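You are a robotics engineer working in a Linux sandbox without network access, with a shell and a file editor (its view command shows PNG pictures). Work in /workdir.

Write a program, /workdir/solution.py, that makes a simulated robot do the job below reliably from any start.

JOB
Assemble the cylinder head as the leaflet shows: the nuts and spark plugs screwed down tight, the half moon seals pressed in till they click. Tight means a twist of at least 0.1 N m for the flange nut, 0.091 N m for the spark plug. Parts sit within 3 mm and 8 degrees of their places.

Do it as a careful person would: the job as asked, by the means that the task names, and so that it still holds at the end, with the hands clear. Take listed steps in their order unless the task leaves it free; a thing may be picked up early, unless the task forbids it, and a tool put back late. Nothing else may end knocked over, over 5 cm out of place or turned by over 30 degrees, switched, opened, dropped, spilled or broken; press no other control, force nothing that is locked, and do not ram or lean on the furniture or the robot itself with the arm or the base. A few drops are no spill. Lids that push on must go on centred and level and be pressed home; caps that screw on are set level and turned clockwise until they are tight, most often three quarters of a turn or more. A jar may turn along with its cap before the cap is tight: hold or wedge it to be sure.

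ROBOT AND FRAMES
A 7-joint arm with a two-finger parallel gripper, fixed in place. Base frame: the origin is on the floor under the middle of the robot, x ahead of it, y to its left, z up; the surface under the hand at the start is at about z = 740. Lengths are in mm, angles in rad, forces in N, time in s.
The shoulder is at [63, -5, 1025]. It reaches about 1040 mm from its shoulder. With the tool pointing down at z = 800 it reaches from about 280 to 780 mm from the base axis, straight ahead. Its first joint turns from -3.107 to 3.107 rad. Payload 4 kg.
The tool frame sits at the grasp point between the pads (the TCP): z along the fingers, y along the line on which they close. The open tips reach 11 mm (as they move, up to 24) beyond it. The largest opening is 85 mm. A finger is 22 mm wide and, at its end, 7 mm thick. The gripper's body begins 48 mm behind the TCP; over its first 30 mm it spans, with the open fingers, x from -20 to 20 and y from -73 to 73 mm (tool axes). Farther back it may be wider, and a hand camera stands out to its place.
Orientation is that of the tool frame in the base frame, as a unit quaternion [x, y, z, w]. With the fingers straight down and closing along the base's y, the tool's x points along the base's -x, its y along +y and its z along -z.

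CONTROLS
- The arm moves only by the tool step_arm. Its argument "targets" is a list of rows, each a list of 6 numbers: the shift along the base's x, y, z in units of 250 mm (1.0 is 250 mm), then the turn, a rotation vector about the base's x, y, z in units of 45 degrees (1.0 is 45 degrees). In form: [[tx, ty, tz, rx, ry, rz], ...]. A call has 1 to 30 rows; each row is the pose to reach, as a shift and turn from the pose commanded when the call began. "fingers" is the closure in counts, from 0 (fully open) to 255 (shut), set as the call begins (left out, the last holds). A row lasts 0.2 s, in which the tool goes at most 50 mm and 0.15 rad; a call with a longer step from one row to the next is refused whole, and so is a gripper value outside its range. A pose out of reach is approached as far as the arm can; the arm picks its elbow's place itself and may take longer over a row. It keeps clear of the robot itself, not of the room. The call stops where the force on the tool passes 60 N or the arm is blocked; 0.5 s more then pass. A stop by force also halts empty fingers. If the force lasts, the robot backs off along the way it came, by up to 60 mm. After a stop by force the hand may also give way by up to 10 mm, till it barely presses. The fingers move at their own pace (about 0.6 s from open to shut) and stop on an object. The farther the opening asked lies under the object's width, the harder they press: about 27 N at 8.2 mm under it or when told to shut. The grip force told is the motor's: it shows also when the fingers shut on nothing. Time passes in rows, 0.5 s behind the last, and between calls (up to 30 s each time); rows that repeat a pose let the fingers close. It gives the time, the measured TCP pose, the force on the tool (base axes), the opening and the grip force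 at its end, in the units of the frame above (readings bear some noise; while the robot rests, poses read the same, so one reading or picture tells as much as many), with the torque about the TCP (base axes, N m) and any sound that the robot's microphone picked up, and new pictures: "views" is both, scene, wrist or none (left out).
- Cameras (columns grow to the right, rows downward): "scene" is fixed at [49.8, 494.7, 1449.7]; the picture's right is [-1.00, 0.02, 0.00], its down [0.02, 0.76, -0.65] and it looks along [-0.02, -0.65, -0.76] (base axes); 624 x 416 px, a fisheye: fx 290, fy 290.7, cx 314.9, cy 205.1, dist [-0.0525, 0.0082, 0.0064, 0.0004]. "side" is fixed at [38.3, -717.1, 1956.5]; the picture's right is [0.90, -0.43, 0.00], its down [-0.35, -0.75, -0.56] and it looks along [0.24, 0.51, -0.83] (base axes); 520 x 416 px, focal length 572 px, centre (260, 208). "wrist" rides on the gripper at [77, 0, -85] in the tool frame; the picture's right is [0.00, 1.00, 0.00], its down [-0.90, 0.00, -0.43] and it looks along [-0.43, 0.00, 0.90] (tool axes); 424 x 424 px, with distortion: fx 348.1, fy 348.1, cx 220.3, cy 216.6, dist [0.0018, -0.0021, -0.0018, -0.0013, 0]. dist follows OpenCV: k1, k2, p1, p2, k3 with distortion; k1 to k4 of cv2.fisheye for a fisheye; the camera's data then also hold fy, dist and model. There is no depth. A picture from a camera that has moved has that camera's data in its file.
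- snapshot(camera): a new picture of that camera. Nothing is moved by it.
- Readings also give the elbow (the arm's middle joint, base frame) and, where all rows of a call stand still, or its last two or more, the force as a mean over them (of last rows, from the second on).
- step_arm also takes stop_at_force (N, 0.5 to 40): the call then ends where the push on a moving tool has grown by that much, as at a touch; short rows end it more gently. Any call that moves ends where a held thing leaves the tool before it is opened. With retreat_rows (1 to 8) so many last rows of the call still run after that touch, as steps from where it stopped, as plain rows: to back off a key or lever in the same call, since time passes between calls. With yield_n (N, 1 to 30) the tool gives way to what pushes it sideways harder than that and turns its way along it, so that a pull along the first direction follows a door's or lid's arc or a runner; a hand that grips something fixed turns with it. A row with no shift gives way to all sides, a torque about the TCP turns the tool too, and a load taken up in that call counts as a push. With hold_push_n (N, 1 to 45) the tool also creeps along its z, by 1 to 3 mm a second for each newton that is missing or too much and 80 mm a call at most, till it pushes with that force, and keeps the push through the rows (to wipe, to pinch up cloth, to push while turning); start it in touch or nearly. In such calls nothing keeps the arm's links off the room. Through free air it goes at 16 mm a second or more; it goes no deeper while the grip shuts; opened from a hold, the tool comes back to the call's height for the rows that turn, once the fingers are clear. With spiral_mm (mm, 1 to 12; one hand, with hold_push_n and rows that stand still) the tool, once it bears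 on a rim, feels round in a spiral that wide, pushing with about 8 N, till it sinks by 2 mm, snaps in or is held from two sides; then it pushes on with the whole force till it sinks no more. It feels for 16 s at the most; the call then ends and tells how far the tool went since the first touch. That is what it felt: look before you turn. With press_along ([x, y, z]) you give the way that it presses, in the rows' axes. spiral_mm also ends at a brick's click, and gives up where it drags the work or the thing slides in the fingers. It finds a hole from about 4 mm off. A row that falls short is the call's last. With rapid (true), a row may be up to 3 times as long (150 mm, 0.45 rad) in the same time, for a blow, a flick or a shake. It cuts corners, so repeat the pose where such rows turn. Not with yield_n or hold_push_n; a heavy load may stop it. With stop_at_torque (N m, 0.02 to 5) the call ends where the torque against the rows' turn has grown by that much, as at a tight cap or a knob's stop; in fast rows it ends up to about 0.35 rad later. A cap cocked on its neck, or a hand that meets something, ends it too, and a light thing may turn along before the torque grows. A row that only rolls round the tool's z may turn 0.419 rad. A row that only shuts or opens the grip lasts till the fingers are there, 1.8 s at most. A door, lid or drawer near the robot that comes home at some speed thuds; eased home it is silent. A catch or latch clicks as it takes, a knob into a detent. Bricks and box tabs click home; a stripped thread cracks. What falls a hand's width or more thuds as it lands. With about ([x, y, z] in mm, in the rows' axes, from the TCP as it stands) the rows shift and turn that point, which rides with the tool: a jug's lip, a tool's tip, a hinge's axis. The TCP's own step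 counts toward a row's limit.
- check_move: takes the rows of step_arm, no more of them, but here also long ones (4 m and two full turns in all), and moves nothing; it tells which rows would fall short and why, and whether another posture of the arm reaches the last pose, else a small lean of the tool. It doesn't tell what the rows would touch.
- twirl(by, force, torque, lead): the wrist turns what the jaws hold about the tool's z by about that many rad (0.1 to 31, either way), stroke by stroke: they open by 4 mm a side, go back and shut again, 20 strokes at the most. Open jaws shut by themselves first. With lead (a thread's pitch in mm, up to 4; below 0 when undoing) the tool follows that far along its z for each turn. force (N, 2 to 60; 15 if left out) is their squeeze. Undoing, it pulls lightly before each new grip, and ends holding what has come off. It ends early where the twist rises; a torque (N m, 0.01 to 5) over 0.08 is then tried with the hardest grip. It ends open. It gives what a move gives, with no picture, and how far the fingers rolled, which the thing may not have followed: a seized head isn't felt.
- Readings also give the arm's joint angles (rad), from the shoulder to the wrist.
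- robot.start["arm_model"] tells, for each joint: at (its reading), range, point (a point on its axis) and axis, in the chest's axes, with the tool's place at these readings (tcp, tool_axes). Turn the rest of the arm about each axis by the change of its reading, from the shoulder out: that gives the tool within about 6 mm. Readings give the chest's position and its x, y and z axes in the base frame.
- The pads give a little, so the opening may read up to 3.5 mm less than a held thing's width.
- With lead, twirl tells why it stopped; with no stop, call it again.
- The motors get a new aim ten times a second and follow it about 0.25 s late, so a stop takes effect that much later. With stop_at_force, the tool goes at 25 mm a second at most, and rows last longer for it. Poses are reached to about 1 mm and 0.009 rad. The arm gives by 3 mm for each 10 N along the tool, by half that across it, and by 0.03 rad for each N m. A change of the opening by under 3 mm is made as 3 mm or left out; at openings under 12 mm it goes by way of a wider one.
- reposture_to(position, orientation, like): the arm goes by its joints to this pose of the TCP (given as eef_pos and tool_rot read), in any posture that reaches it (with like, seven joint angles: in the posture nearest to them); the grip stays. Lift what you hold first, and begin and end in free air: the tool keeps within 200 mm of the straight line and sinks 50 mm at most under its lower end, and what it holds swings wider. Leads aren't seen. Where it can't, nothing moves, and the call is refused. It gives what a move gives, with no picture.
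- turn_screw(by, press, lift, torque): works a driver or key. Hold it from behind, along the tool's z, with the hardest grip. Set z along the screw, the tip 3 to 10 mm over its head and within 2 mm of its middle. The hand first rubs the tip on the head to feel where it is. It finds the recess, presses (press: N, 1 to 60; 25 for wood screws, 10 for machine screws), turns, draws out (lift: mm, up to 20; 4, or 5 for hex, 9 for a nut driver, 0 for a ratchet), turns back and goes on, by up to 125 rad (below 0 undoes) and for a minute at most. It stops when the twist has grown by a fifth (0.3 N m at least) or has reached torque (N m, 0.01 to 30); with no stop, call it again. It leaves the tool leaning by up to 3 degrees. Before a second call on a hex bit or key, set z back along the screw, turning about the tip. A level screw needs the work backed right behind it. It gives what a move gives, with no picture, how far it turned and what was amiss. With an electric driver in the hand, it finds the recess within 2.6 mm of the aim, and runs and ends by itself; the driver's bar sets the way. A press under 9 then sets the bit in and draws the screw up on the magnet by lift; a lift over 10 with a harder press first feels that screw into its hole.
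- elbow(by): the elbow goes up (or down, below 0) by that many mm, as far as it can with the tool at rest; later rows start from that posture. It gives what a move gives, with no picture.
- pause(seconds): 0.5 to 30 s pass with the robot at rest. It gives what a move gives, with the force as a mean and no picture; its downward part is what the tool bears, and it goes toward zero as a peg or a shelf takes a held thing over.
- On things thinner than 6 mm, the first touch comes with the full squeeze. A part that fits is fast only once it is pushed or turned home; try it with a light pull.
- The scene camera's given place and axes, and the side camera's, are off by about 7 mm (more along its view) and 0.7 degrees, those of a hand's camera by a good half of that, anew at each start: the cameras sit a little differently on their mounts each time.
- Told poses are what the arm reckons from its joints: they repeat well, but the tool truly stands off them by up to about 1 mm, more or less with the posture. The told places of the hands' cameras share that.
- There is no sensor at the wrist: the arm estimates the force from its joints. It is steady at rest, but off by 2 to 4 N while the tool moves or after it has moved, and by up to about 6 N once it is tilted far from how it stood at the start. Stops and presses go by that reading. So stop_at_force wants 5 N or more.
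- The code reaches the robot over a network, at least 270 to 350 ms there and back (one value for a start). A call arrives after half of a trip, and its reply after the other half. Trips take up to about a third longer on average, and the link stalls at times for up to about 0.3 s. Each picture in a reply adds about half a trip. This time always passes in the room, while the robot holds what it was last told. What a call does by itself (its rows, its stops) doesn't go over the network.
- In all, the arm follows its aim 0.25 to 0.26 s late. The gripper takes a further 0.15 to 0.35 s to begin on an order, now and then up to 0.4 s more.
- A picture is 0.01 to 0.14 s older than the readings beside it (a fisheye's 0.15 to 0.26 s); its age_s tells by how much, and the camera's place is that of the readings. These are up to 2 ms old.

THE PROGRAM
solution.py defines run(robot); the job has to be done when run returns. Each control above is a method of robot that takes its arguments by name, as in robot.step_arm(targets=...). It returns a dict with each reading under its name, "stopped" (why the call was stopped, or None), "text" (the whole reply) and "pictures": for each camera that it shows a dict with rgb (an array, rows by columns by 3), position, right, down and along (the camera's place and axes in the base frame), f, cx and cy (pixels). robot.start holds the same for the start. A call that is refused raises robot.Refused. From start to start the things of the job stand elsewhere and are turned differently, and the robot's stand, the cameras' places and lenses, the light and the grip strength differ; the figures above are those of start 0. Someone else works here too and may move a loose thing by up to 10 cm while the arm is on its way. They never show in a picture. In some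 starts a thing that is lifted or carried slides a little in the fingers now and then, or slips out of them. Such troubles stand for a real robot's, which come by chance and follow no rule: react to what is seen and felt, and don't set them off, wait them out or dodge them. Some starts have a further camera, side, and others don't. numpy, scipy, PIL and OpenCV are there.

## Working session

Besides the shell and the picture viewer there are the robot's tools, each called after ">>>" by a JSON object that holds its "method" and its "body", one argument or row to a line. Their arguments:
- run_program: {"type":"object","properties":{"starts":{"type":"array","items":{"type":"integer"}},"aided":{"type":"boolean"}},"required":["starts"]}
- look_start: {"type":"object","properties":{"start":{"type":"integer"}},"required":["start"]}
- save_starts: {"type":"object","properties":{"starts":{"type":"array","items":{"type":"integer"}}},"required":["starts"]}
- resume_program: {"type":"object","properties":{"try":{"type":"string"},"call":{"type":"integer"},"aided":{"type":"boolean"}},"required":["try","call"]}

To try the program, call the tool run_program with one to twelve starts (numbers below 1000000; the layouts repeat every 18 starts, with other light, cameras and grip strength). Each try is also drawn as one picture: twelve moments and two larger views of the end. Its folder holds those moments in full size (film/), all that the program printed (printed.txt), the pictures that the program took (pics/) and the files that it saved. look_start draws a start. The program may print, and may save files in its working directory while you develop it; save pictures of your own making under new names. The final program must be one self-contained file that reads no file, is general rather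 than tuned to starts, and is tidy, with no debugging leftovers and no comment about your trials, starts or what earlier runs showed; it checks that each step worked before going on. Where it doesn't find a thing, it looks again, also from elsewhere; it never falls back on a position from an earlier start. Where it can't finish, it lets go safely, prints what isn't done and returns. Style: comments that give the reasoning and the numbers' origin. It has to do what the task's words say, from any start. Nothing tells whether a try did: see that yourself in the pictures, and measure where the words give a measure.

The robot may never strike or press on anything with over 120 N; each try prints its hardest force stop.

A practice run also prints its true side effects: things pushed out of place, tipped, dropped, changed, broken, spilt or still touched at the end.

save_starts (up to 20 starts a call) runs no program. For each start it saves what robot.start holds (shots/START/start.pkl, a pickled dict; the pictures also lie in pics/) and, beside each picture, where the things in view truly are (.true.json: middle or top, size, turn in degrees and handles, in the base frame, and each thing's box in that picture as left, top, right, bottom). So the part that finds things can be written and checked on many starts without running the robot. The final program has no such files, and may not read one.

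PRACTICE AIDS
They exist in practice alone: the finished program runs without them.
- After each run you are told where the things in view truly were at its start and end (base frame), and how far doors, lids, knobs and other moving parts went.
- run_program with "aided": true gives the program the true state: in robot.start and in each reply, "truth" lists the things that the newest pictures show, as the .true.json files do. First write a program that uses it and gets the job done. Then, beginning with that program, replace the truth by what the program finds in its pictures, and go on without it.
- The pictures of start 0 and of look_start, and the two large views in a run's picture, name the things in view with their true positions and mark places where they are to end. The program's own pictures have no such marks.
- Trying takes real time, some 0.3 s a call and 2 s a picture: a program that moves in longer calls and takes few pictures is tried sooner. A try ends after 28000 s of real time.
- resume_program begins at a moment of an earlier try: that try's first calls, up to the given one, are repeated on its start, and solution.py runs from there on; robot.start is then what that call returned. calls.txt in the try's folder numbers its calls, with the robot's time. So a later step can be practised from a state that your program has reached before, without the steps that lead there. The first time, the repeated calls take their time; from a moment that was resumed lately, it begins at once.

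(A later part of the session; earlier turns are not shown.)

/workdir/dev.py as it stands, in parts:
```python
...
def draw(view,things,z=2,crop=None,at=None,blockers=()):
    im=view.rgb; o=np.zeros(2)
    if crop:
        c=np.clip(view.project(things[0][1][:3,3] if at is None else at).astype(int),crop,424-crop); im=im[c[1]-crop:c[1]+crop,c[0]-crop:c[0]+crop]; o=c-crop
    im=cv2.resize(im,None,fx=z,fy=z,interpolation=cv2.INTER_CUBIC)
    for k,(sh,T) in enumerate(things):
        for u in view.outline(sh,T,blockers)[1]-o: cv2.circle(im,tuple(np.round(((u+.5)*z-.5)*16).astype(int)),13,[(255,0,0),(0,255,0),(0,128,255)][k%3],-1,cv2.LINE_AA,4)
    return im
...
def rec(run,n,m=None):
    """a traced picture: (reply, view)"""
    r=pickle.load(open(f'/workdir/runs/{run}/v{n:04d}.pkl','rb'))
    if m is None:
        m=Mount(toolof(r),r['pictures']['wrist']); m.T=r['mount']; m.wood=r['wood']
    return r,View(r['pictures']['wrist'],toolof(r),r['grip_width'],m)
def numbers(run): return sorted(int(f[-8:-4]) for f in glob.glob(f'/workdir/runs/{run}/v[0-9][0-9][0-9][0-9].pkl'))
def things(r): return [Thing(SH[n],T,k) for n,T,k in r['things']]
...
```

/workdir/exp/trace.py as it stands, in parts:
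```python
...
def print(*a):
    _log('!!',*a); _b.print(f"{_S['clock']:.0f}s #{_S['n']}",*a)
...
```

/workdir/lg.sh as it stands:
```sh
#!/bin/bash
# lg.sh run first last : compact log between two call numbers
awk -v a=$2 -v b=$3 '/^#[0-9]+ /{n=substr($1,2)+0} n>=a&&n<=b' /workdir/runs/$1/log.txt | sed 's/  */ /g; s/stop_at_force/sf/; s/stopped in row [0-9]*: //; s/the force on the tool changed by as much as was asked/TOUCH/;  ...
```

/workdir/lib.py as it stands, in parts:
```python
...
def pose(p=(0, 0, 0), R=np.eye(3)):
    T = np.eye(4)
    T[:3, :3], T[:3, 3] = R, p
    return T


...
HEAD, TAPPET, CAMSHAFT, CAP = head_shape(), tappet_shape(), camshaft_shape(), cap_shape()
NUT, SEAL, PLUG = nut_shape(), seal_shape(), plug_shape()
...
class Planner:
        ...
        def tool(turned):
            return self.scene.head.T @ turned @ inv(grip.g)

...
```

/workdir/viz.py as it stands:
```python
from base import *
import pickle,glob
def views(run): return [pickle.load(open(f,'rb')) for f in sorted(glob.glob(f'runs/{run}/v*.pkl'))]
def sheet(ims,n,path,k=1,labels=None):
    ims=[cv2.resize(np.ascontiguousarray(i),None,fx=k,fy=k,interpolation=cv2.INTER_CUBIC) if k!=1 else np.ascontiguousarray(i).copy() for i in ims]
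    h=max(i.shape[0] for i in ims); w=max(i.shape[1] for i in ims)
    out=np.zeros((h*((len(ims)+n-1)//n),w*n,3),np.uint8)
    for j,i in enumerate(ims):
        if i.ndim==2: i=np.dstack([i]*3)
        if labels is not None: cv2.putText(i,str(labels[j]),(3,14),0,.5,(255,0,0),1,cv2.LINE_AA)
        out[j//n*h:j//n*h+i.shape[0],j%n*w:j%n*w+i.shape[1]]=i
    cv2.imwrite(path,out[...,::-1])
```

>>> {"method": "run_program", "body": {
  "starts": [1,2,3,4,6,16],
  "aided": true
}}

```text
start 1: the program ran to its end; ended at 1201 s after 227 calls; force stops 0; side effects: none; picture: runs/013_start1/film.png
truly, at the start (base frame, mm): cylinder head middle [542.0, -174.0, 803.0], turned -71.0 degrees; bucket tappet middle [534.0, 120.0, 761.0], turned -21.0 degrees; bucket tappet middle [515.0, 75.0, 761.0], turned -90.0 degrees; bucket tappet middle [580.0, 145.0, 761.0], turned -90.0 degrees; bucket tappet middle [580.0, 75.0, 761.0], turned -90.0 degrees; camshaft middle [550.0, -435.0, 781.0], turned 0.0 degrees; cam bearing cap middle [426.0, -555.0, 758.0], turned 161.0 degrees; cam bearing cap middle [693.0, -523.0, 756.0], turned -47.0 degrees; flange nut middle [590.0, -529.0, 754.0], turned 135.0 degrees; flange nut middle [386.0, -341.0, 745.0], turned -3.0 degrees; flange nut middle [470.0, -601.0, 747.0], turned -14.0 degrees; flange nut middle [505.0, -663.0, 745.0], turned -143.0 degrees; spark plug middle [440.0, 145.0, 782.0], turned -90.0 degrees; spark plug middle [440.0, 75.0, 782.0], turned -90.0 degrees; half moon seal middle [382.0, 57.0, 749.0], turned 11.0 degrees; half moon seal middle [634.0, 98.0, 758.0], turned 31.0 degrees
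truly, at the end (base frame, mm): cylinder head middle [542.0, -174.0, 803.0], turned -71.0 degrees; bucket tappet middle [580.0, -211.0, 813.0], turned -115.0 degrees; bucket tappet middle [532.0, -68.0, 813.0], turned -179.0 degrees; bucket tappet middle [598.0, -263.0, 813.0], turned -175.0 degrees; bucket tappet middle [550.0, -122.0, 813.0], turned -166.0 degrees; camshaft middle [565.0, -165.0, 838.0], turned 109.0 degrees; cam bearing cap middle [589.0, -237.0, 847.0], turned 109.0 degrees; cam bearing cap middle [541.0, -95.0, 847.0], turned 109.0 degrees; flange nut middle [565.0, -245.0, 862.0], turned 129.0 degrees; flange nut middle [517.0, -103.0, 862.0], turned -44.0 degrees; flange nut middle [470.0, -601.0, 747.0], turned -14.0 degrees; flange nut middle [565.0, -87.0, 862.0], turned -174.0 degrees; spark plug middle [440.0, 145.0, 782.0], turned -90.0 degrees; spark plug middle [440.0, 75.0, 782.0], turned -90.0 degrees; half moon seal middle [382.0, 57.0, 749.0], turned 11.0 degrees; half moon seal middle [634.0, 98.0, 758.0], turned 31.0 degrees
861s #164 Trying again: a flange nut lies where the hand can't get at it.
1108s #192 Trying again: a flange nut lies where the hand can't get at it.
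1116s #195 Trying again: a flange nut lies where the hand can't get at it.
1124s #198 Trying again: a flange nut lies where the hand can't get at it.
1132s #201 Trying again: a flange nut lies where the hand can't get at it.
1140s #204 Trying again: a flange nut lies where the hand can't get at it.
1148s #207 Trying again: a flange nut lies where the hand can't get at it.
1155s #210 Trying again: a flange nut lies where the hand can't get at it.
1163s #213 Trying again: a flange nut lies where the hand can't get at it.
1172s #216 Trying again: a flange nut lies where the hand can't get at it.
1179s #219 Trying again: a flange nut lies where the hand can't get at it.
1188s #222 Trying again: a flange nut lies where the hand can't get at it.
1196s #225 Trying again: a flange nut lies where the hand can't get at it.
1198s #226 Not finished: the flange nut could not be fitted. Still to fit: 1 x flange nut, 2 x half moon seal, 2 x spark plug.
1201s #227 end

start 2: the program ran to its end; ended at 1504 s after 274 calls; force stops 0; side effects: none; picture: runs/013_start2/film.png
truly, at the start (base frame, mm): cylinder head middle [470.0, 350.0, 803.0], turned -83.0 degrees; bucket tappet middle [227.0, 559.0, 761.0], turned 41.0 degrees; bucket tappet middle [276.0, 523.0, 761.0], turned -45.0 degrees; bucket tappet middle [272.0, 619.0, 761.0], turned -45.0 degrees; bucket tappet middle [322.0, 569.0, 761.0], turned -45.0 degrees; camshaft middle [661.0, 187.0, 781.0], turned 45.0 degrees; cam bearing cap middle [738.0, -53.0, 749.0], turned 104.0 degrees; cam bearing cap middle [728.0, 46.0, 758.0], turned -73.0 degrees; flange nut middle [682.0, 119.0, 754.0], turned 134.0 degrees; flange nut middle [597.0, 13.0, 745.0], turned -170.0 degrees; flange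 nut middle [754.0, 204.0, 754.0], turned -124.0 degrees; flange nut middle [797.0, 3.0, 745.0], turned 76.0 degrees; spark plug middle [173.0, 520.0, 782.0], turned -45.0 degrees; spark plug middle [223.0, 470.0, 782.0], turned -45.0 degrees; half moon seal middle [169.0, 650.0, 749.0], turned 151.0 degrees; half moon seal middle [356.0, 741.0, 749.0], turned 175.0 degrees
truly, at the end (base frame, mm): cylinder head middle [470.0, 350.0, 803.0], turned -83.0 degrees; bucket tappet middle [488.0, 399.0, 813.0], turned 72.0 degrees; bucket tappet middle [499.0, 306.0, 813.0], turned -15.0 degrees; bucket tappet middle [482.0, 455.0, 813.0], turned -24.0 degrees; bucket tappet middle [506.0, 250.0, 813.0], turned -9.0 degrees; camshaft middle [494.0, 353.0, 838.0], turned 97.0 degrees; cam bearing cap middle [503.0, 278.0, 847.0], turned -83.0 degrees; cam bearing cap middle [485.0, 427.0, 847.0], turned 97.0 degrees; flange nut middle [478.0, 275.0, 862.0], turned 175.0 degrees; flange nut middle [527.0, 281.0, 862.0], turned 174.0 degrees; flange nut middle [510.0, 430.0, 862.0], turned -66.0 degrees; flange nut middle [460.0, 424.0, 862.0], turned 56.0 degrees; spark plug middle [173.0, 520.0, 782.0], turned -45.0 degrees; spark plug middle [223.0, 470.0, 782.0], turned -45.0 degrees; half moon seal middle [169.0, 650.0, 749.0], turned 151.0 degrees; half moon seal middle [476.0, 502.0, 831.0], turned -83.0 degrees
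1328s #218 The half moon seal is not home yet.
1344s #223 The half moon seal is not home yet.
1360s #228 The half moon seal is not home yet.
1376s #233 The half moon seal is not home yet.
1391s #238 The half moon seal is not home yet.
1407s #243 The half moon seal is not home yet.
1423s #248 The half moon seal is not home yet.
1439s #253 The half moon seal is not home yet.
1454s #258 The half moon seal is not home yet.
1471s #263 The half moon seal is not home yet.
1487s #268 The half moon seal is not home yet.
1502s #273 The half moon seal is not home yet.
1502s #273 Not finished: the half moon seal could not be fitted. Still to fit: 2 x half moon seal, 2 x spark plug.
1504s #274 end

start 3: the program ran to its end; ended at 1644 s after 247 calls; force stops 0; side effects: none; picture: runs/013_start3/film.png
truly, at the start (base frame, mm): cylinder head middle [410.0, -17.0, 803.0], turned -92.0 degrees; bucket tappet middle [405.0, 330.0, 761.0], turned 56.0 degrees; bucket tappet middle [415.0, 260.0, 761.0], turned -92.0 degrees; bucket tappet middle [481.0, 329.0, 761.0], turned -92.0 degrees; bucket tappet middle [468.0, 286.0, 761.0], turned -102.0 degrees; camshaft middle [450.0, -235.0, 781.0], turned 0.0 degrees; cam bearing cap middle [409.0, -447.0, 749.0], turned 140.0 degrees; cam bearing cap middle [396.0, -332.0, 758.0], turned -99.0 degrees; flange nut middle [495.0, -307.0, 754.0], turned 150.0 degrees; flange nut middle [543.0, 66.0, 745.0], turned -79.0 degrees; flange nut middle [338.0, -370.0, 754.0], turned -40.0 degrees; flange nut middle [533.0, -463.0, 745.0], turned -12.0 degrees; spark plug middle [342.0, 332.0, 782.0], turned -92.0 degrees; spark plug middle [340.0, 262.0, 782.0], turned -92.0 degrees; half moon seal middle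 [422.0, 199.0, 750.0], turned -178.0 degrees; half moon seal middle [275.0, 236.0, 749.0], turned 38.0 degrees
truly, at the end (base frame, mm): cylinder head middle [410.0, -17.0, 803.0], turned -92.0 degrees; bucket tappet middle [436.0, 29.0, 813.0], turned 95.0 degrees; bucket tappet middle [433.0, -65.0, 813.0], turned 145.0 degrees; bucket tappet middle [432.0, -121.0, 813.0], turned 134.0 degrees; bucket tappet middle [437.0, 85.0, 813.0], turned -45.0 degrees; camshaft middle [434.0, -18.0, 838.0], turned 88.0 degrees; cam bearing cap middle [432.0, -93.0, 847.0], turned 88.0 degrees; cam bearing cap middle [437.0, 57.0, 847.0], turned 88.0 degrees; flange nut middle [461.0, 56.0, 862.0], turned -133.0 degrees; flange nut middle [407.0, -92.0, 862.0], turned 93.0 degrees; flange nut middle [457.0, -94.0, 862.0], turned -11.0 degrees; flange nut middle [411.0, 58.0, 862.0], turned 48.0 degrees; spark plug middle [350.0, 44.0, 827.0], turned -141.0 degrees; spark plug middle [346.0, -76.0, 827.0], turned -111.0 degrees; half moon seal middle [430.0, -169.0, 830.0], turned 89.0 degrees; half moon seal middle [439.0, 133.0, 830.0], turned -91.0 degrees
943s #152 The flange nut is not home yet.
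1642s #246 The cylinder head is assembled.
1644s #247 end

start 4: the program ran to its end; ended at 528 s after 171 calls; force stops 0; side effects: none; picture: runs/013_start4/film.png
truly, at the start (base frame, mm): cylinder head middle [410.0, -382.0, 803.0], turned 64.0 degrees; bucket tappet middle [600.0, -146.0, 761.0], turned -71.0 degrees; bucket tappet middle [555.0, -161.0, 761.0], turned -141.0 degrees; bucket tappet middle [647.0, -193.0, 761.0], turned 86.0 degrees; bucket tappet middle [595.0, -212.0, 761.0], turned -141.0 degrees; camshaft middle [223.0, -555.0, 781.0], turned -45.0 degrees; cam bearing cap middle [131.0, -407.0, 749.0], turned 161.0 degrees; cam bearing cap middle [-33.0, -604.0, 749.0], turned -147.0 degrees; flange nut middle [129.0, -607.0, 754.0], turned -30.0 degrees; flange nut middle [257.0, -687.0, 754.0], turned -1.0 degrees; flange nut middle [245.0, -790.0, 745.0], turned 83.0 degrees; flange nut middle [40.0, -709.0, 745.0], turned 69.0 degrees; spark plug middle [562.0, -59.0, 782.0], turned -141.0 degrees; spark plug middle [508.0, -103.0, 782.0], turned -141.0 degrees; half moon seal middle [458.0, -79.0, 749.0], turned -139.0 degrees; half moon seal middle [750.0, -193.0, 750.0], turned 153.0 degrees
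truly, at the end (base frame, mm): cylinder head middle [410.0, -382.0, 803.0], turned 64.0 degrees; bucket tappet middle [343.0, -464.0, 813.0], turned -164.0 degrees; bucket tappet middle [156.0, -379.0, 754.0], turned 133.0 degrees; bucket tappet middle [368.0, -414.0, 813.0], turned -16.0 degrees; bucket tappet middle [220.0, -428.0, 752.0], turned 161.0 degrees; camshaft middle [223.0, -555.0, 781.0], turned -45.0 degrees; cam bearing cap middle [127.0, -405.0, 749.0], turned 0.0 degrees; cam bearing cap middle [-33.0, -604.0, 749.0], turned -147.0 degrees; flange nut middle [129.0, -607.0, 754.0], turned -30.0 degrees; flange nut middle [257.0, -687.0, 754.0], turned -1.0 degrees; flange nut middle [245.0, -790.0, 745.0], turned 83.0 degrees; flange nut middle [40.0, -709.0, 745.0], turned 69.0 degrees; spark plug middle [562.0, -59.0, 782.0], turned -141.0 degrees; spark plug middle [508.0, -103.0, 782.0], turned -141.0 degrees; half moon seal middle [458.0, -79.0, 749.0], turned -139.0 degrees; half moon seal middle [750.0, -193.0, 750.0], turned 153.0 degrees
103s #22 Trying again: the tappet slipped out of the jaws.
196s #52 The tappet is not home yet.
231s #65 The tappet is not home yet.
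237s #67 Trying again: a tappet lies where the hand can't get at it.
283s #74 Trying again: the hand can't get to the tappet's place.
312s #85 Trying again: the hand can't get to the tappet's place.
314s #87 Trying again: the tappet slipped out of the jaws.
355s #99 Trying again: the hand can't get to the tappet's place.
386s #110 Trying again: the hand can't get to the tappet's place.
412s #121 Trying again: the hand can't get to the tappet's place.
438s #132 Trying again: the hand can't get to the tappet's place.
464s #143 Trying again: the hand can't get to the tappet's place.
490s #154 Trying again: the hand can't get to the tappet's place.
517s #165 Trying again: the hand can't get to the tappet's place.
525s #170 Not finished: the tappet could not be fitted. Still to fit: 3 x tappet, 1 x camshaft, 2 x bearing cap, 4 x flange nut, 2 x half moon seal, 2 x spark plug.
527s #171 end

start 6: the program ran to its end; ended at 3055 s after 584 calls; force stops 0; side effects: none; picture: runs/013_start6/film.png
truly, at the start (base frame, mm): cylinder head middle [486.0, 321.0, 803.0], turned -45.0 degrees; bucket tappet middle [191.0, 537.0, 761.0], turned -45.0 degrees; bucket tappet middle [221.0, 504.0, 761.0], turned -145.0 degrees; bucket tappet middle [237.0, 583.0, 761.0], turned -45.0 degrees; bucket tappet middle [278.0, 548.0, 761.0], turned 56.0 degrees; camshaft middle [626.0, 152.0, 781.0], turned 45.0 degrees; cam bearing cap middle [837.0, 119.0, 754.0], turned -126.0 degrees; cam bearing cap middle [791.0, 160.0, 758.0], turned 137.0 degrees; flange nut middle [629.0, 82.0, 754.0], turned -54.0 degrees; flange nut middle [599.0, -56.0, 745.0], turned -34.0 degrees; flange nut middle [469.0, 55.0, 745.0], turned -19.0 degrees; flange nut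 middle [752.0, 81.0, 754.0], turned -2.0 degrees; spark plug middle [138.0, 484.0, 782.0], turned -45.0 degrees; spark plug middle [187.0, 435.0, 782.0], turned -45.0 degrees; half moon seal middle [338.0, 717.0, 749.0], turned 164.0 degrees; half moon seal middle [150.0, 383.0, 749.0], turned 64.0 degrees
truly, at the end (base frame, mm): cylinder head middle [486.0, 321.0, 803.0], turned -45.0 degrees; bucket tappet middle [575.0, 264.0, 813.0], turned -162.0 degrees; bucket tappet middle [537.0, 304.0, 813.0], turned 83.0 degrees; bucket tappet middle [431.0, 411.0, 813.0], turned 19.0 degrees; bucket tappet middle [471.0, 371.0, 813.0], turned -62.0 degrees; camshaft middle [503.0, 337.0, 838.0], turned 135.0 degrees; cam bearing cap middle [450.0, 391.0, 847.0], turned 134.0 degrees; cam bearing cap middle [556.0, 284.0, 847.0], turned 135.0 degrees; flange nut middle [469.0, 408.0, 862.0], turned -26.0 degrees; flange nut middle [538.0, 266.0, 862.0], turned -87.0 degrees; flange nut middle [433.0, 373.0, 862.0], turned 34.0 degrees; flange nut middle [574.0, 302.0, 862.0], turned -27.0 degrees; spark plug middle [138.0, 484.0, 782.0], turned -45.0 degrees; spark plug middle [187.0, 435.0, 782.0], turned -45.0 degrees; half moon seal middle [397.0, 445.0, 830.0], turned 134.0 degrees; half moon seal middle [150.0, 383.0, 749.0], turned 64.0 degrees
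1570s #261 Trying again: no half moon seal is to be found.
1713s #290 Trying again: no half moon seal is to be found.
1849s #319 Trying again: no half moon seal is to be found.
1982s #348 Trying again: no half moon seal is to be found.
2112s #377 Trying again: no half moon seal is to be found.
2240s #406 Trying again: no half moon seal is to be found.
2378s #437 Trying again: no half moon seal is to be found.
2500s #466 Trying again: no half moon seal is to be found.
2629s #495 Trying again: no half moon seal is to be found.
2769s #524 Trying again: no half moon seal is to be found.
2903s #553 Trying again: no half moon seal is to be found.
3051s #582 Trying again: no half moon seal is to be found.
3054s #583 Not finished: the half moon seal could not be fitted. Still to fit: 1 x half moon seal, 2 x spark plug.
3055s #584 end

start 16: the program ran to its end; ended at 1274 s after 223 calls; force stops 0; side effects: none; picture: runs/013_start16/film.png
truly, at the start (base frame, mm): cylinder head middle [512.0, 277.0, 803.0], turned -44.0 degrees; bucket tappet middle [226.0, 502.0, 761.0], turned -45.0 degrees; bucket tappet middle [276.0, 453.0, 761.0], turned -45.0 degrees; bucket tappet middle [301.0, 538.0, 761.0], turned -141.0 degrees; bucket tappet middle [322.0, 499.0, 761.0], turned -45.0 degrees; camshaft middle [661.0, 117.0, 781.0], turned 45.0 degrees; cam bearing cap middle [438.0, 132.0, 749.0], turned 95.0 degrees; cam bearing cap middle [905.0, 172.0, 749.0], turned 136.0 degrees; flange nut middle [725.0, 65.0, 754.0], turned -153.0 degrees; flange nut middle [553.0, -29.0, 745.0], turned 12.0 degrees; flange nut middle [785.0, -39.0, 745.0], turned 55.0 degrees; spark plug middle [173.0, 449.0, 782.0], turned -45.0 degrees; spark plug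 middle [223.0, 400.0, 782.0], turned -45.0 degrees; half moon seal middle [204.0, 578.0, 749.0], turned 145.0 degrees; half moon seal middle [185.0, 344.0, 749.0], turned 4.0 degrees; camshaft board middle [700.0, 78.0, 760.0], turned -45.0 degrees
truly, at the end (base frame, mm): cylinder head middle [512.0, 277.0, 803.0], turned -44.0 degrees; bucket tappet middle [563.0, 262.0, 813.0], turned -155.0 degrees; bucket tappet middle [454.0, 366.0, 813.0], turned -158.0 degrees; bucket tappet middle [603.0, 223.0, 813.0], turned 111.0 degrees; bucket tappet middle [495.0, 327.0, 813.0], turned -172.0 degrees; camshaft middle [528.0, 295.0, 838.0], turned 136.0 degrees; cam bearing cap middle [583.0, 242.0, 847.0], turned -44.0 degrees; cam bearing cap middle [475.0, 346.0, 847.0], turned 136.0 degrees; flange nut middle [457.0, 329.0, 862.0], turned -145.0 degrees; flange nut middle [565.0, 225.0, 862.0], turned 35.0 degrees; flange nut middle [492.0, 365.0, 862.0], turned 34.0 degrees; flange nut middle [626.0, 327.0, 745.0], turned -56.0 degrees; spark plug middle [173.0, 449.0, 782.0], turned -45.0 degrees; spark plug middle [223.0, 400.0, 782.0], turned -45.0 degrees; half moon seal middle [204.0, 578.0, 749.0], turned 145.0 degrees; half moon seal middle [185.0, 344.0, 749.0], turned 4.0 degrees
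186s #49 Trying again: the jaws did not shut on the tappet as they should.
644s #143 Trying again: a flange nut lies where the hand can't get at it.
1124s #188 Trying again: a flange nut lies where the hand can't get at it.
1136s #191 Trying again: a flange nut lies where the hand can't get at it.
1146s #194 Trying again: a flange nut lies where the hand can't get at it.
1162s #197 Trying again: a flange nut lies where the hand can't get at it.
1175s #200 Trying again: a flange nut lies where the hand can't get at it.
1187s #203 Trying again: a flange nut lies where the hand can't get at it.
1201s #206 Trying again: a flange nut lies where the hand can't get at it.
1216s #209 Trying again: a flange nut lies where the hand can't get at it.
1226s #212 Trying again: a flange nut lies where the hand can't get at it.
1240s #215 Trying again: a flange nut lies where the hand can't get at it.
1254s #218 Trying again: a flange nut lies where the hand can't get at it.
1266s #221 Trying again: a flange nut lies where the hand can't get at it.
1271s #222 Not finished: the flange nut could not be fitted. Still to fit: 1 x flange nut, 2 x half moon seal, 2 x spark plug.
1274s #223 end
```

```bash
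cd /workdir && ./lg.sh 013_start2 200 224 210; python - <<'E'
from dev import *
run='013_start2'; ims=[]
for n in numbers(run):
    if 203<=n<=218:
        r,v=rec(run,n); H=things(r)[0].T
        if r['held']: T=v.tool@r['held'][1]
        else: T=H@pose((151,0,89.3))
        ims.append(draw(v,[(SEAL,T)],z=4,crop=55)); print(n,r['tag'])
cv2.imwrite('tmp/a.png',np.hstack(ims[-4:])[:,:,::-1])
E
```

```text
#200 1277s release<put_down 4 [-57.5 -178. 49.1] F [-2.7 0.8 -1.] w 25.3 
#201 1280s go<look<find 9 [-51.1 -173.1 79.7] F [-1.4 -0.4 -0.8] w 84.8 PIC
#202 1284s go<look<find 17 [-57. -165.5 80.7] F [-1.5 -0.4 -0.2] w 84.8 PIC
 review: was half moon seal [316.4 387.6 747.8 -0.3 0. 86.3] m2.00 TRUE d=[1.6 0.4 1.2] yaw 86.0 tilt 8 
 now half moon seal [317. 387.6 747.8 7.7 0. 86.2] m0.79 TRUE d=[1. 0.4 1.2] yaw 86.0 tilt 8
 direct: (array([0. , 0. , 22.5, -180. , 0. , 90.]), 25)
#203 1290s go<reach_for<pick 21 {'fingers': 180} [-54.1 -165.2 49.8] F [-1.2 0.2 0.2] w 24.8 PIC
 fit reach_for half moon seal n1 d=[-0.2 -0. 0.1 -0.7 0.8 -0.1] m0.76 seen129
#204 1293s reach_for<pick 10 {'sf': 8} [-56.6 -170.5 6.2] F [-1.6 0.4 0.9] w 24.8 
#205 1295s jaws<pick 1 {'fingers': 246} [-56.6 -170.6 5.8] F [-1.6 0.4 0.8] w 14.4 PIC
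 in_hand: [0.1 0. -0.8 -0.2 -4.9 0.2] m0.47 TRUE d=[1. 0.8 1.2] yaw 86.0 tilt 8
#206 1296s pick 3 [-56.2 -170.3 36.3] F [-0.5 -0. -3.] w 14.4 
#207 1303s go<carry_to<set_in 27 [-145.4 -9.1 155.4] F [-2. 0.5 -0.3] w 14.4 
#208 1304s go<carry_to<set_in 4 [-151. 0.3 151.9] F [-1.4 0.4 0.5] w 14.4 PIC
 in_hand: [0.1 0.1 -0.8 0.4 -5.2 -0.1] m0.50 TRUE d=[0. -0.3 1.] yaw -84.0 tilt 1
 fit fit_head cylinder head n1 d=[0.2 -0. -0.1 0. -0. -0.2] m0.61 seen105
#209 1306s set_in 4 [-151. -0.6 113.2] F [-1.7 0.3 -0.2] w 14.4 
#210 1309s set_in 10 {'sf': 6} [-150.8 1. 87.4] F [-1.3 -0.5 2.1] w 14.7 TOUCH
#211 1310s set_in 2 {'sf': 15} [-150.8 0.8 87.3] F [0.9 0.8 5.2] w 14.7 
#212 1312s jaws<release<press_home 1 {'fingers': 180} [-150.7 0.7 87.5] F [-0.5 0.1 0.7] w 24.8
#213 1313s release<press_home 3 [-151.3 0.2 129.5] F [-0.7 -1. -1.] w 24.8 
#214 1315s go<press_home 2 {'fingers': 255} [-151. -0.5 118.3] F [-1.4 0.1 0.1] w 0.0 
#215 1320s press_home 18 {'sf': 38} [-151.4 0.5 98.] F [4.7 -4.9 21.3] w 0.0 
#216 1321s press_home 4 [-150.7 -0.5 128.5] F [-0.7 0.5 -2.4] w 0.0 
#217 1324s go<look<measure_head 8 [-167.4 18.1 220.4] F [-0.8 0.2 -0.9] w 85.1 PIC
#218 1328s go<look<measure_head 17 [-127.3 6.1 221.9] F [-2.3 0.5 -1.] w 85.1 PIC
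 fit fit_head cylinder head n2 d=[0.3 0.9 0.1 -0. -0. -0.] m0.68 seen487
 measure_head: [493.6 352.1 740.1 -0. -0. -83.2] TRUE d=[-0.2 0.7 0.4] yaw -83.0 tilt 0
 examine: half moon seal [0.3 -0.2 0.5 0. -0. 0.6] TRUE d=[0.3 -0.1 1.6] yaw -83.0 tilt 0
!! The half moon seal is not home yet.
#219 1331s go<press_home 10 {'fingers': 255} [-150.7 -0.2 118.1] F [-1. 0.5 0.2] w 0.0 
#220 1336s press_home 18 {'sf': 38} [-151.7 1. 98.3] F [4. -4.7 21.5] w 0.0 
#221 1337s press_home 3 [-150.6 -1. 128.1] F [0. 0.2 -1.2] w 0.0 
#222 1339s go<look<measure_head 8 [-168.2 18.2 220.5] F [-1.1 -0.5 -1.1] w 85.1 PIC
#223 1344s go<look<measure_head 17 [-126.6 5.5 222.5] F [-1.6 0.3 -0.1] w 85.1 PIC
 fit fit_head cylinder head n2 d=[-0.2 -0.1 0.2 -0. -0. 0.] m0.68 seen486
 measure_head: [493.4 352.3 740.2 -0. -0. -83.2] TRUE d=[-0.1 0.5 0.3] yaw -83.0 tilt 0
 examine: half moon seal [0.3 -0.3 0.5 0.1 -0.1 0.3] TRUE d=[0.4 -0.2 1.5] yaw -83.0 tilt 0
!! The half moon seal is not home yet.
#224 1347s go<press_home 10 {'fingers': 255} [-150.9 0.2 117.5] F [-0.4 0.1 0.4] w 0.0 
203 go<reach_for<pick
205 jaws<pick<fetch
208 go<carry_to<set_in
217 go<look<measure_head
218 go<look<measure_head
```

View /workdir/tmp/a.png

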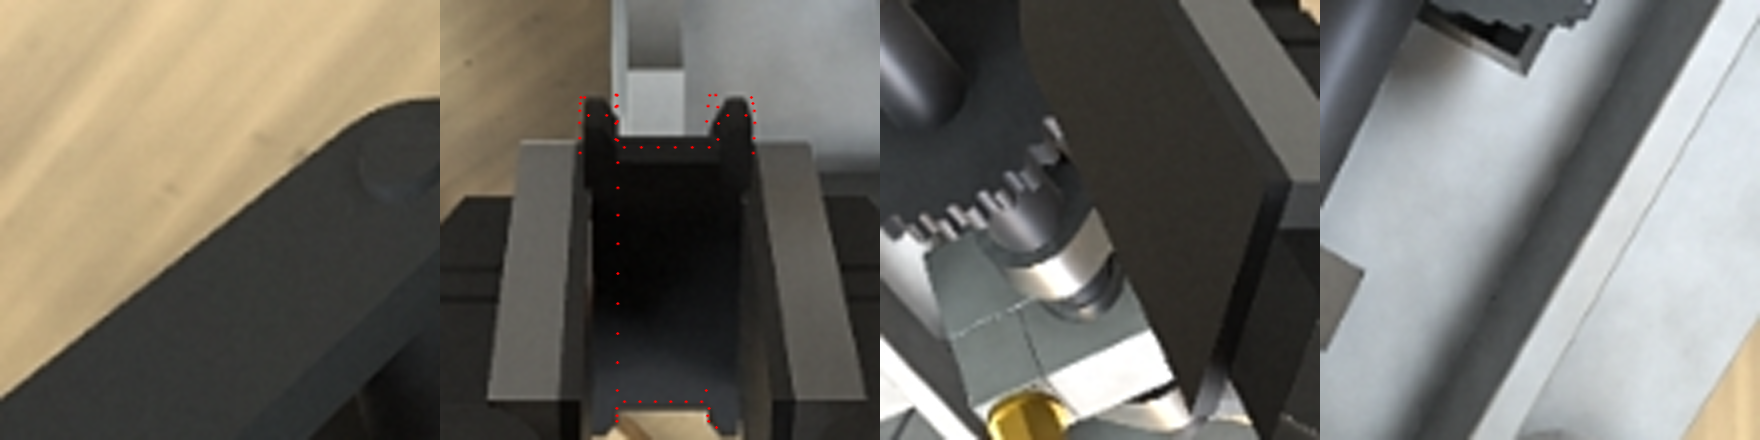

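```bash
cd /workdir && sed -n '213,217p' runs/013_start2/calls.txt | cut -c1-400; grep -h "press_home 18" runs/013_start{3,6}/log.txt | cut -c1-200; grep -h -i "hold_push" runs/01[13]_start*/log.txt | cut -c1-330 | head -8; ./lg.sh 013_start3 143 157 200
```

```text
213 1313.3 s step_arm
214 1315.1 s step_arm
215 1319.5 s step_arm
216 1321.1 s step_arm
217 1323.5 s step_arm
#187 1246s press_home 18 {'stop_at_force': 38} [-151.1    0.1   97.9] F [ 3.7 -6.8 33.1] w 0.0  heard: snap
#215 1330s press_home 18 {'stop_at_force': 38} [150.7   0.   97.5] F [-3.4 -8.8 30.9] w 0.0  heard: snap
#230 1417s press_home 18 {'stop_at_force': 38} [-150.8   -0.3   97.9] F [-0.7 -8.4 27.8] w 0.0  heard: snap
#375 1601s set_in 3 {'hold_push_n': 10, 'spiral_mm': 3, 'press_along': [0, 0, -1]} [-59.2 -85.4  90.2] F [-0.  -0.1 -2.4] w 10.5  mean force: [-0.53, 0.79, 4.13] the tool went since the first touch: [-0.5, 0.0, -0.1] stopped in row 3: it sank and bears again, or is held from two sides
#86 249s set_in 3 {'hold_push_n': 10, 'spiral_mm': 3, 'press_along': [0, 0, -1]} [45.9 -0.5 75.5] F [-1.6 -2.6  0.2] w 27.7  mean force: [-2.78, 2.52, 6.84] the tool went since the first touch: [-0.6, 1.0, 0.2] stopped in row 3: it sank and bears again, or is held from two sides
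#376 1791s set_in 3 {'hold_push_n': 10, 'spiral_mm': 3, 'press_along': [0, 0, -1]} [ 60.2 -86.7  89.9] F [-1.4 -1.6 -0.1] w 10.4  mean force: [-2.96, 1.45, 4.91] the tool went since the first touch: [-0.1, -0.2, -0.1] stopped in row 3: it sank and bears again, or is held from two sides
#25 110s set_in 3 {'hold_push_n': 10, 'spiral_mm': 3, 'press_along': [0, 0, -1]} [-102.4   -3.1   76.9] F [-1.4 -0.7  0.3] w 27.5  mean force: [-1.73, 1.48, 6.16] the tool went since the first touch: [-2.6, -1.4, -13.9] stopped in row 3: it sank and bears again, or is held from two sides
#105 351s set_in 3 {'hold_push_n': 10, 'spiral_mm': 3, 'press_along': [0, 0, -1]} [-72.4  -0.5 101.9] F [-1.4 -0.4  0.4] w 68.0  mean force: [-1.41, 0.67, 3.8] the tool went since the first touch: [-0.7, -0.9, -24.5] stopped in row 3: it sank and bears again, or is held from two sides
#35 146s set_in 3 {'hold_push_n': 10, 'spiral_mm': 3, 'press_along': [0, 0, -1]} [-102.5    2.    74.9] F [-1.4  3.3  2.8] w 28.1  mean force: [-3.15, 2.95, 7.71] the tool went since the first touch: [-0.9, 1.4, -12.4] stopped in row 3: it sank and bears again, or is held from two sides
#67 246s set_in 3 {'hold_push_n': 10, 'spiral_mm': 3, 'press_along': [0, 0, -1]} [102.9  -0.9  75.9] F [-1.6 -0.2  1.1] w 28.1  mean force: [-1.4, 1.16, 7.1] the tool went since the first touch: [-1.2, -0.9, 0.3] stopped in row 3: it sank and bears again, or is held from two sides
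#105 371s set_in 3 {'hold_push_n': 10, 'spiral_mm': 3, 'press_along': [0, 0, -1]} [-75.6  -0.7 101.2] F [-1.1  1.9  8.6] w 68.0  mean force: [-1.05, 1.46, 7.44] the tool went since the first touch: [-0.6, -0.4, 0.2]
#143 787s pick 3 [-87. 106.7 34.5] F [0.7 0. -0.1] w 12.9 
#144 791s go<carry_to<set_in 15 [74.8 -26.5 148.] F [0.6 -0.3 0.1] w 12.9 PIC
 in_hand: [-0.4 -0.1 0.2 0.1 -1.6 0.2] m0.64 TRUE d=[0.4 0.2 -0.6] yaw -122.0 tilt 1
 fit fit_head cylinder head n1 d=[-0.3 -0.3 0. -0. -0. -0.1] m0.63 seen194
#145 793s set_in 2 [74.9 -26.1 136.4] F [-0.1 1.2 0.1] w 12.9 
#146 794s set_in 4 {'sf': 6} [74.4 -26. 130.1] F [0.2 -0.2 -0.6] w 12.9 TOUCH
#147 857s screw_down twirl {'by': 31.0, 'lead': 1.25, 'torque': 0.15000000000000002} [75.1 -25.4 127.6] F [1.5 -1. -0.1] w 20.1 mean force: [-0.95, -1.56, 0.29] fingers rolled: 16.406 strokes: 6
#148 929s screw_down twirl {'by': 31.0, 'lead': 1.25, 'torque': 0.15000000000000002} [75.2 -25.5 127.4] F [2.1 1.5 -0.9] w 21.1 mean force: [1.29, -2.04, -0.82] fingers rolled: 15.708 strokes: 6
#149 930s screw_down 3 [76. -27. 172.1] F [1.1 0.5 -1.2] w 21.1 
#150 935s go<look<measure_head 21 [75.1 -10.9 233.5] F [1.4 0.7 1.6] w 85.1 
#151 939s go<look<measure_head 13 [74.6 -2. 261.2] F [0.3 -0.1 -2.] w 85.1 PIC
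#152 943s go<look<measure_head 17 [95.6 -36.2 261.9] F [-0.7 1.9 -0.5] w 85.1 PIC
 fit fit_head cylinder head n2 d=[0.1 -0.3 -0.1 -0. -0. -0.] m0.68 seen838
 measure_head: [434. -18.7 739.9 -0. -0. -91.6] TRUE d=[-0.5 1. 0.6] yaw -92.0 tilt 0
 examine: flange nut [0.1 -0. 2.6 -0.9 0.2 23.6] TRUE d=[0.1 0.9 2.6] yaw -161.0 tilt 0
!! The flange nut is not home yet.
#153 948s go<reach_for<screw_down 16 {'fingers': 177} [74.9 -25. 167.5] F [0.2 -0.4 1.3] w 26.4 PIC
 fit reach_for flange nut n1 d=[0. -0.3 0. -0.5 -0.2 -2.6] m0.58 seen126
#154 951s reach_for<screw_down 10 {'sf': 8} [75. -25.4 122.7] F [1.4 2.9 -0.3] w 26.4 
#155 993s screw_down twirl {'by': 28.770644121624606, 'lead': 1.25, 'torque': 0.125} [74.7 -25.5 120.7] F [-0.3 0.1 -1.] w 21.1 mean force: [0.01, 0.36, -0.82] fingers rolled: 8.011 strokes: 5 stopped
#156 995s screw_down 3 [75. -25.7 166.2] F [2.4 -0. 0.4] w 21.1 
#157 997s go<look<measure_head 5 [86.3 -3.9 260.9] F [1.7 -0.6 0.4] w 85.1 PIC
```

```bash
cd /workdir && ./lg.sh 013_start4 19 76 200 | grep -v "fit fit_head\|measure_head:"
```

```text
#19 99s reach_for<pick 9 {'sf': 8} [295.8 -91.6 22.5] F [-2.2 2.4 2.5] w 38.4 
#20 100s jaws<pick 1 {'fingers': 207} [295.7 -91.7 22.] F [-1.5 2.3 2.7] w 27.6 PIC
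 in_hand: [0.1 0.2 -1.2 -0.1 -0.8 0.] m0.64 TRUE d=[-0.4 0. 2.1] yaw -71.0 tilt 0
#21 102s pick 3 [295.1 -91.8 52.2] F [-0.9 2.1 2.3] w 27.6 
#22 103s go<carry_to<set_in 22 [295.1 -91.9 58.6] F [-0.6 2.2 1.9] w 16.4 PIC the held thing left the tool
!! Trying again: the tappet slipped out of the jaws.
#23 104s recover 2 [295.3 -91.9 88.9] F [-0.7 3. 0.4] w 16.4 
#24 106s go<look<search_near 7 [309.4 -164.5 219.8] F [0.3 1.5 1.] w 85.2 PIC
#25 110s go<look<search_near 13 [180.9 -114.8 201.6] F [-0.3 3.1 3.4] w 85.2 PIC
 scan: tappet [599.5 -149.5 759.3 -0.8 -0.5 -4.4] m0.53 TRUE d=[0.5 0.5 1.7] yaw -70.0 tilt 0 tappet [765.8 104.3 751.9 -177.2 2. -1.1] m0.47 TRUE d=[-165.8 -253.3 9.1] yaw -70.0 tilt 0
 seek: tappet [599.5 -149.5 759.3 -0.8 -0.5 -4.4] m0.53 TRUE d=[0.5 0.5 1.7] yaw -70.0 tilt 0
#26 115s go<look<find 14 [292. -100.1 92.7] F [-0.7 3.2 2.] w 85.2 PIC
#27 120s go<look<find 17 [298.8 -89.4 94.] F [-1.1 2.7 3.] w 85.2 PIC
 review: was tappet [599.5 -149.5 759.3 -0.8 -0.5 -4.4] m1.53 TRUE d=[0.5 0.5 1.7] yaw -70.0 tilt 0 
 now tappet [599.8 -149.3 759.2 0. 0. -37.1] m0.48 TRUE d=[0.2 0.3 1.8] yaw -70.0 tilt 0
 direct: (array([0. , 0. , 26.9, 180. , 0. , 15.]), 38)
#28 128s go<reach_for<pick 16 {'fingers': 141} [292.9 -93.7 67.7] F [-0.5 4. 3.3] w 38.4 PIC
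 fit reach_for tappet n1 d=[0.2 -0.1 0.1 -0.2 0.3 1.3] m0.50 seen87
#29 130s reach_for<pick 9 {'sf': 8} [293. -92.8 23.5] F [-1.1 1.1 2.1] w 38.4 
#30 132s jaws<pick 1 {'fingers': 207} [292.8 -92.7 22.6] F [-2. 0.6 2.7] w 28.1 PIC
 in_hand: [0.1 0.2 -1. -0.1 -0.6 -0.] m0.67 TRUE d=[0.2 -0. 1.8] yaw -70.0 tilt 0
#31 133s pick 3 [292.9 -92.6 53.] F [-0.7 1.3 1.2] w 28.1 
#32 139s go<carry_to<set_in 22 [-103.2 -0.4 159.9] F [0.2 2.1 1.4] w 28.1 PIC
 in_hand: [0.2 0.3 -1.1 -0.2 -0.7 -0.] m0.57 TRUE d=[0.2 -0.1 1.5] yaw -164.0 tilt 1
#33 141s set_in 6 [-103.3 -0.3 95.7] F [-0.5 2.1 2.9] w 28.1 
#34 143s set_in 8 {'sf': 6} [-103.1 1.1 86.9] F [2.4 1.5 2.8] w 28.1 TOUCH
#35 146s set_in 3 {'hold_push_n': 10, 'spiral_mm': 3, 'press_along': [0, 0, -1]} [-102.5 2. 74.9] F [-1.4 3.3 2.8] w 28.1 mean force: [-3.15, 2.95, 7.71] the tool went since the first touch: [-0.9, 1.
#36 147s jaws<release 1 {'fingers': 141} [-102.5 2. 75.9] F [-1.2 3.1 2.2] w 38.4
#37 149s release 3 [-102.4 2.4 120.5] F [-1.2 2.9 2.] w 38.4 
#38 152s go<look<measure_head 15 [-120.8 -24.9 208.5] F [-1.2 0.8 1.3] w 84.8 PIC
#39 156s go<look<measure_head 13 [-57.4 -31.2 199.6] F [-1.7 0.5 2.5] w 84.8 PIC
 examine: tappet [0.1 0.4 -1.5 0.9 -0.8 0.1] TRUE d=[-0.4 0.8 0.1] yaw -164.0 tilt 0
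#40 160s go<look<find 13 [280.7 -153.3 93.2] F [0.3 1.9 1.] w 84.8 PIC
#41 164s go<look<find 17 [272.8 -164.2 93.3] F [-1.8 2.1 2.2] w 84.8 PIC
 review: was tappet [648.1 -193.4 759.1 -0.6 0.3 -16.] m0.56 TRUE d=[-1.1 0.4 1.9] yaw 86.0 tilt 0 
 now tappet [647.3 -193.3 758.8 0. 0. -1.8] m0.50 TRUE d=[-0.3 0.3 2.2] yaw 86.0 tilt 0
 direct: (array([0. , 0. , 26.9, 180. , 0. , -15.]), 38)
#42 170s go<reach_for<pick 3 {'fingers': 141} [273.3 -156.5 67.4] F [-1.8 1.9 3.6] w 38.0 PIC
 fit reach_for tappet n1 d=[0.1 0.1 0.1 0.3 0.5 -4.1] m0.56 seen87
#43 173s reach_for<pick 10 {'sf': 8} [273.1 -155.6 21.7] F [0.3 2. 2.4] w 38.0 
#44 174s jaws<pick 1 {'fingers': 207} [273.1 -155.7 22.4] F [0.3 2.2 1.9] w 27.6 PIC
 in_hand: [0.1 0.2 -1.3 -0.3 -1. 0.] m0.59 TRUE d=[-0.3 0.5 2.2] yaw 86.0 tilt 0
#45 176s pick 3 [274.2 -155.5 51.9] F [-0.7 1.3 1.1] w 27.6 
#46 181s go<carry_to<set_in 22 [-47.6 0.3 159.7] F [0.5 0.7 2.] w 27.6 PIC
 in_hand: [0.2 0.3 0.7 -0. -1.3 -0.] m0.65 TRUE d=[-0.1 -0.2 -0.] yaw -14.0 tilt 0
#47 183s set_in 6 [-46.4 -0.8 98.8] F [0.6 2. 3.] w 27.6 
#48 186s set_in 8 {'sf': 6} [-46.9 0.1 76.6] F [-0. 1.7 3.5] w 27.6 
#49 187s jaws<release 1 {'fingers': 141} [-46.9 0.2 77.7] F [-0. 1.7 3.] w 38.4
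#50 189s release 4 [-46.4 0.7 122.3] F [0.3 0.8 3.1] w 38.4 
#51 191s go<look<measure_head 9 [-64.3 -25.8 208.8] F [-1. 1.1 2.5] w 85.2 PIC
#52 196s go<look<measure_head 17 [-17. -1.8 208.4] F [-1.4 3.4 2.4] w 85.2 PIC
 examine: tappet [-0.4 0.1 -2.2 0.1 -1.5 -0.1] TRUE d=[-1.1 -0.1 0.] yaw -14.0 tilt 0
!! The tappet is not home yet.
#53 198s go<look<find 3 [-38.7 -1. 144.8] F [-2.1 1.9 1.4] w 85.2 PIC
#54 202s go<look<find 17 [-51.7 -6.2 145.2] F [-1.2 0.6 1.9] w 85.2 PIC
 review: was tappet [367.9 -414.2 810.8 0. -1.5 64.1] m2.00 TRUE d=[-0.9 0.2 2.2] yaw -14.0 tilt 0 
 now tappet [367.7 -414.7 811.4 -0. -0. 35.9] m0.29 TRUE d=[-0.7 0.7 1.6] yaw -14.0 tilt 0
 direct: (array([-0. , 0. , 26.9, 180. , 0. , -150.]), 38)
#55 206s go<reach_for<pick 12 {'fingers': 141} [-48.4 0. 120.7] F [0.1 1.6 0.9] w 38.4 PIC
 fit reach_for tappet n1 d=[-0.8 0.6 0. 0.3 0.3 0.2] m0.50 seen72
#56 209s reach_for<pick 10 {'sf': 8} [-47.9 0.2 75.] F [-0.8 3.7 2.6] w 38.4 
#57 210s jaws<pick 1 {'fingers': 207} [-47.9 0.3 75.] F [1.2 4.2 4.] w 27.6 PIC
 in_hand: [0.1 0.2 -1.3 0.1 -1.7 0.] m0.48 TRUE d=[-0.5 0.6 1.6] yaw -14.0 tilt 0
#58 212s pick 3 [-47.8 0.2 104.] F [-1. 1.3 0.4] w 27.6 
#59 215s go<carry_to<set_in 8 [-46.5 0.5 160.1] F [0.2 2.2 1.] w 27.6 PIC
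 in_hand: [-0. 0.3 -0.9 0. -1.4 -0.] m0.65 TRUE d=[0.1 0.3 1.5] yaw -16.0 tilt 0
#60 217s set_in 6 [-47.1 -0.8 96.6] F [0.9 2.7 2.2] w 27.6 
#61 219s set_in 8 {'sf': 6} [-47.5 0.6 75.3] F [-2.9 2.6 3.] w 27.6 
#62 221s jaws<release 1 {'fingers': 141} [-46.7 -0.1 75.2] F [-1.4 1. 0.9] w 38.4
#63 222s release 4 [-46.8 0.3 120.1] F [-0. 1.2 0.9] w 38.4 
#64 226s go<look<measure_head 15 [-63.8 -25.2 208.2] F [-0.8 3.8 3.1] w 85.2 PIC
#65 231s go<look<measure_head 17 [-16.6 -2.3 209.1] F [-1. 2.8 3.] w 85.2 PIC
 examine: tappet [-0.3 0.1 -2.5 -0.3 -0.2 -0.1] TRUE d=[0.1 -0.1 0.1] yaw -16.0 tilt 0
!! The tappet is not home yet.
#66 232s go<look<find 3 [-39.1 -1. 144.1] F [-2. 2.1 3.3] w 85.2 PIC
#67 237s go<look<find 17 [-52.2 -5.8 145.2] F [-1.2 3.3 2.6] w 85.2 PIC
 review: was tappet [367.7 -414.1 810.4 -0.3 -0.2 64.2] m2.00 TRUE d=[0.3 0.1 2.6] yaw -16.0 tilt 0 
 now tappet [367.7 -414.3 810.8 -0. -0. 21.9] m0.30 TRUE d=[0.3 0.3 2.2] yaw -16.0 tilt 0
 direct: None
 restaging: None
!! Trying again: a tappet lies where the hand can't get at it.
#68 260s recover 3 [-51.6 -6.1 175.4] F [-0.4 3.7 2.2] w 85.2 
#69 264s go<look<find 12 [260.7 -66.2 93.8] F [-1. 2.4 1.8] w 85.2 PIC
#70 269s go<look<find 21 [268.6 -54.8 93.6] F [0.1 2.9 3.4] w 85.2 PIC
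 review: was tappet [554.1 -161.3 759.4 1.2 0.9 43.7] m0.56 TRUE d=[0.9 0.3 1.6] yaw -141.0 tilt 0 
 now tappet [554.9 -161.2 759.3 -0. 0. -24.1] m0.47 TRUE d=[0.1 0.2 1.7] yaw -141.0 tilt 0
 direct: (array([0. , 0. , 26.9, 180. , 0. , -0.]), 38)
#71 277s go<reach_for<pick 20 {'fingers': 141} [262.3 -58.6 68.1] F [-0. 2.8 2.4] w 38.4 PIC
 fit reach_for tappet n1 d=[0.1 -0.2 0. -0. 0.4 -0.6] m0.53 seen88
#72 279s reach_for<pick 9 {'sf': 8} [261.8 -58.9 23.4] F [0.9 2.2 1.3] w 38.4 
#73 281s jaws<pick 1 {'fingers': 207} [261.9 -59.1 22.8] F [0.6 2. 2.7] w 28.1 PIC
 in_hand: [0.1 0.2 -0.8 -0.2 -1. -0.] m0.67 TRUE d=[0.2 0.3 1.7] yaw -141.0 tilt 0
#74 283s pick 3 [262. -58.8 52.6] F [-0.3 1.8 2.8] w 28.1 
!! Trying again: the hand can't get to the tappet's place.
#75 284s recover 3 [262.1 -58.7 82.9] F [-0.9 2.6 1.] w 28.1 
 putting_down: [220.1 -428.3 779.3 180. 0. -69.5]
#76 290s go<put_down<recover 26 [-123.6 127.1 39.9] F [0.8 1.5 2.7] w 28.1 
```

```bash
cd /workdir && ./lg.sh 013_start4 15 15 150 | grep -v "^ scan" | head -24; python - <<'E'
from dev import *
run='013_start4'; ims=[]
for n in (40,41,51,52):
    r,v=rec(run,n); H=things(r)[0].T
    T=pose((647.3,-193.3,758.8)) if n<50 else H@pose((-47.2,0.1,70.8))
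    ims.append(draw(v,[(TAPPET,T)],z=5,crop=44)); print(n,v.focal,v.dist)
cv2.imwrite('tmp/a.png',np.hstack(ims)[:,:,::-1])
E
```

```text
#15 51s look_from_above<portray<survey 14 [342.6 -461.3 991.3] F [0.7 0.6 1.] w 85.2 PIC
 fit survey cylinder head n4 d=[0.1 3.6 0. -0. 0. 0.5] m0.55 seen2296
 survey: [-0.6 2.7 1.2 -0.2 0.3 -0.4] 
 cylinder head [389.3 -372.7 740. -0. 0. 64.3] m1.00 TRUE d=[20.7 -9.3 63.] yaw 64.0 tilt 0 
 leaflet [505.4 -511.1 739.8 -0. -0. -136.1] m0.80 
 camshaft's board [223. -554.9 739.9 -0. -0. -44.7] m0.58 
 plugs' board [605.3 -166.8 739.9 -0. 0. -141.] m0.76 
 camshaft [223.7 -555.6 779.5 -0. -0.1 135.5] m0.57 TRUE d=[-0.7 0.6 1.5] yaw -45.0 tilt 0 
 tappet [803.7 135.4 761.1 -1.5 0.5 0.1] m0.38 TRUE d=[-203.7 -281.4 -0.1] yaw -71.0 tilt 0 
 bearing cap [-31.3 -605.6 750.3 0.2 -10.4 33.] m0.62 TRUE d=[-1.7 1.6 -1.3] yaw -147.0 tilt 0 
 bearing cap [131.5 -408.3 747.6 176. 87.5 -23.1] m0.63 TRUE d=[-0.5 1.3 1.4] yaw 161.0 tilt 90 
 tappet [596.5 -211.9 759.1 1.2 -1.1 8.6] m0.50 TRUE d=[-1.5 -0.1 1.9] yaw -141.0 tilt 0 
 tappet [601. -145.8 760. 1.8 -1.5 15.3] m0.56 TRUE d=[-1. -0.2 1.] yaw -71.0 tilt 0 
 tappet [555.3 -161.3 759.5 0.6 -1.5 9.1] m0.54 TRUE d=[-0.3 0.3 1.5] yaw -141.0 tilt 0 
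 tappet [646.4 -193. 759.8 3.6 3.4 5.4] m0.56 TRUE d=[0.6 0. 1.2] yaw 86.0 tilt 0 
 half moon seal [460.2 -80.3 747.5 0. 1. 41.1] m0.56 TRUE d=[-2.2 1.3 1.5] yaw -139.0 tilt 0 
 spark plug [564.2 -59.1 783. 0.3 -0.1 9.6] m0.56 TRUE d=[-2.2 0.1 -1.] yaw -141.0 tilt 0 
 spark plug [509.1 -104. 783.3 0.3 -0.3 22.7] m0.49 TRUE d=[-1.1 1. -1.3] yaw -141.0 tilt 0 
 half moon seal [750.1 -194.6 756.7 36.2 3.3 153.6] m0.54 TRUE d=[-0.1 1.6 -6.7] yaw 153.0 tilt 35 
 flange nut [128.2 -608.4 751.7 4.7 -0.8 61.3] m0.52 TRUE d=[0.8 1.4 2.3] yaw -30.0 tilt 0 
 flange nut [39.2 -708.7 743. 177.4 -5.8 28.1] m0.49 TRUE d=[0.8 -0.3 2.] yaw 69.0 tilt 0 
 flange nut [245.9 -788.5 744.4 177.5 2.4 42.9] m0.61 TRUE d=[-0.9 -1.5 0.6] yaw 83.0 tilt 0 
 flange nut [257.4 -687.6 754.8 -179.1 1.1 -2.7] m0.66 TRUE d=[-0.4 0.6 -0.8] yaw -1.0 tilt 0 
 flange nut [177.8 -501.1 754.8 95.7 -1.4 -0.9] m0.33 TRUE d=[-48.8 -105.9 -0.8] yaw -30.0 tilt 0 
40 [348.1 348.1] [ 0. -0. -0. -0.  0.]
41 [348.1 348.1] [ 0. -0. -0. -0.  0.]
51 [348.1 348.1] [ 0. -0. -0. -0.  0.]
52 [348.1 348.1] [ 0. -0. -0. -0.  0.]
```

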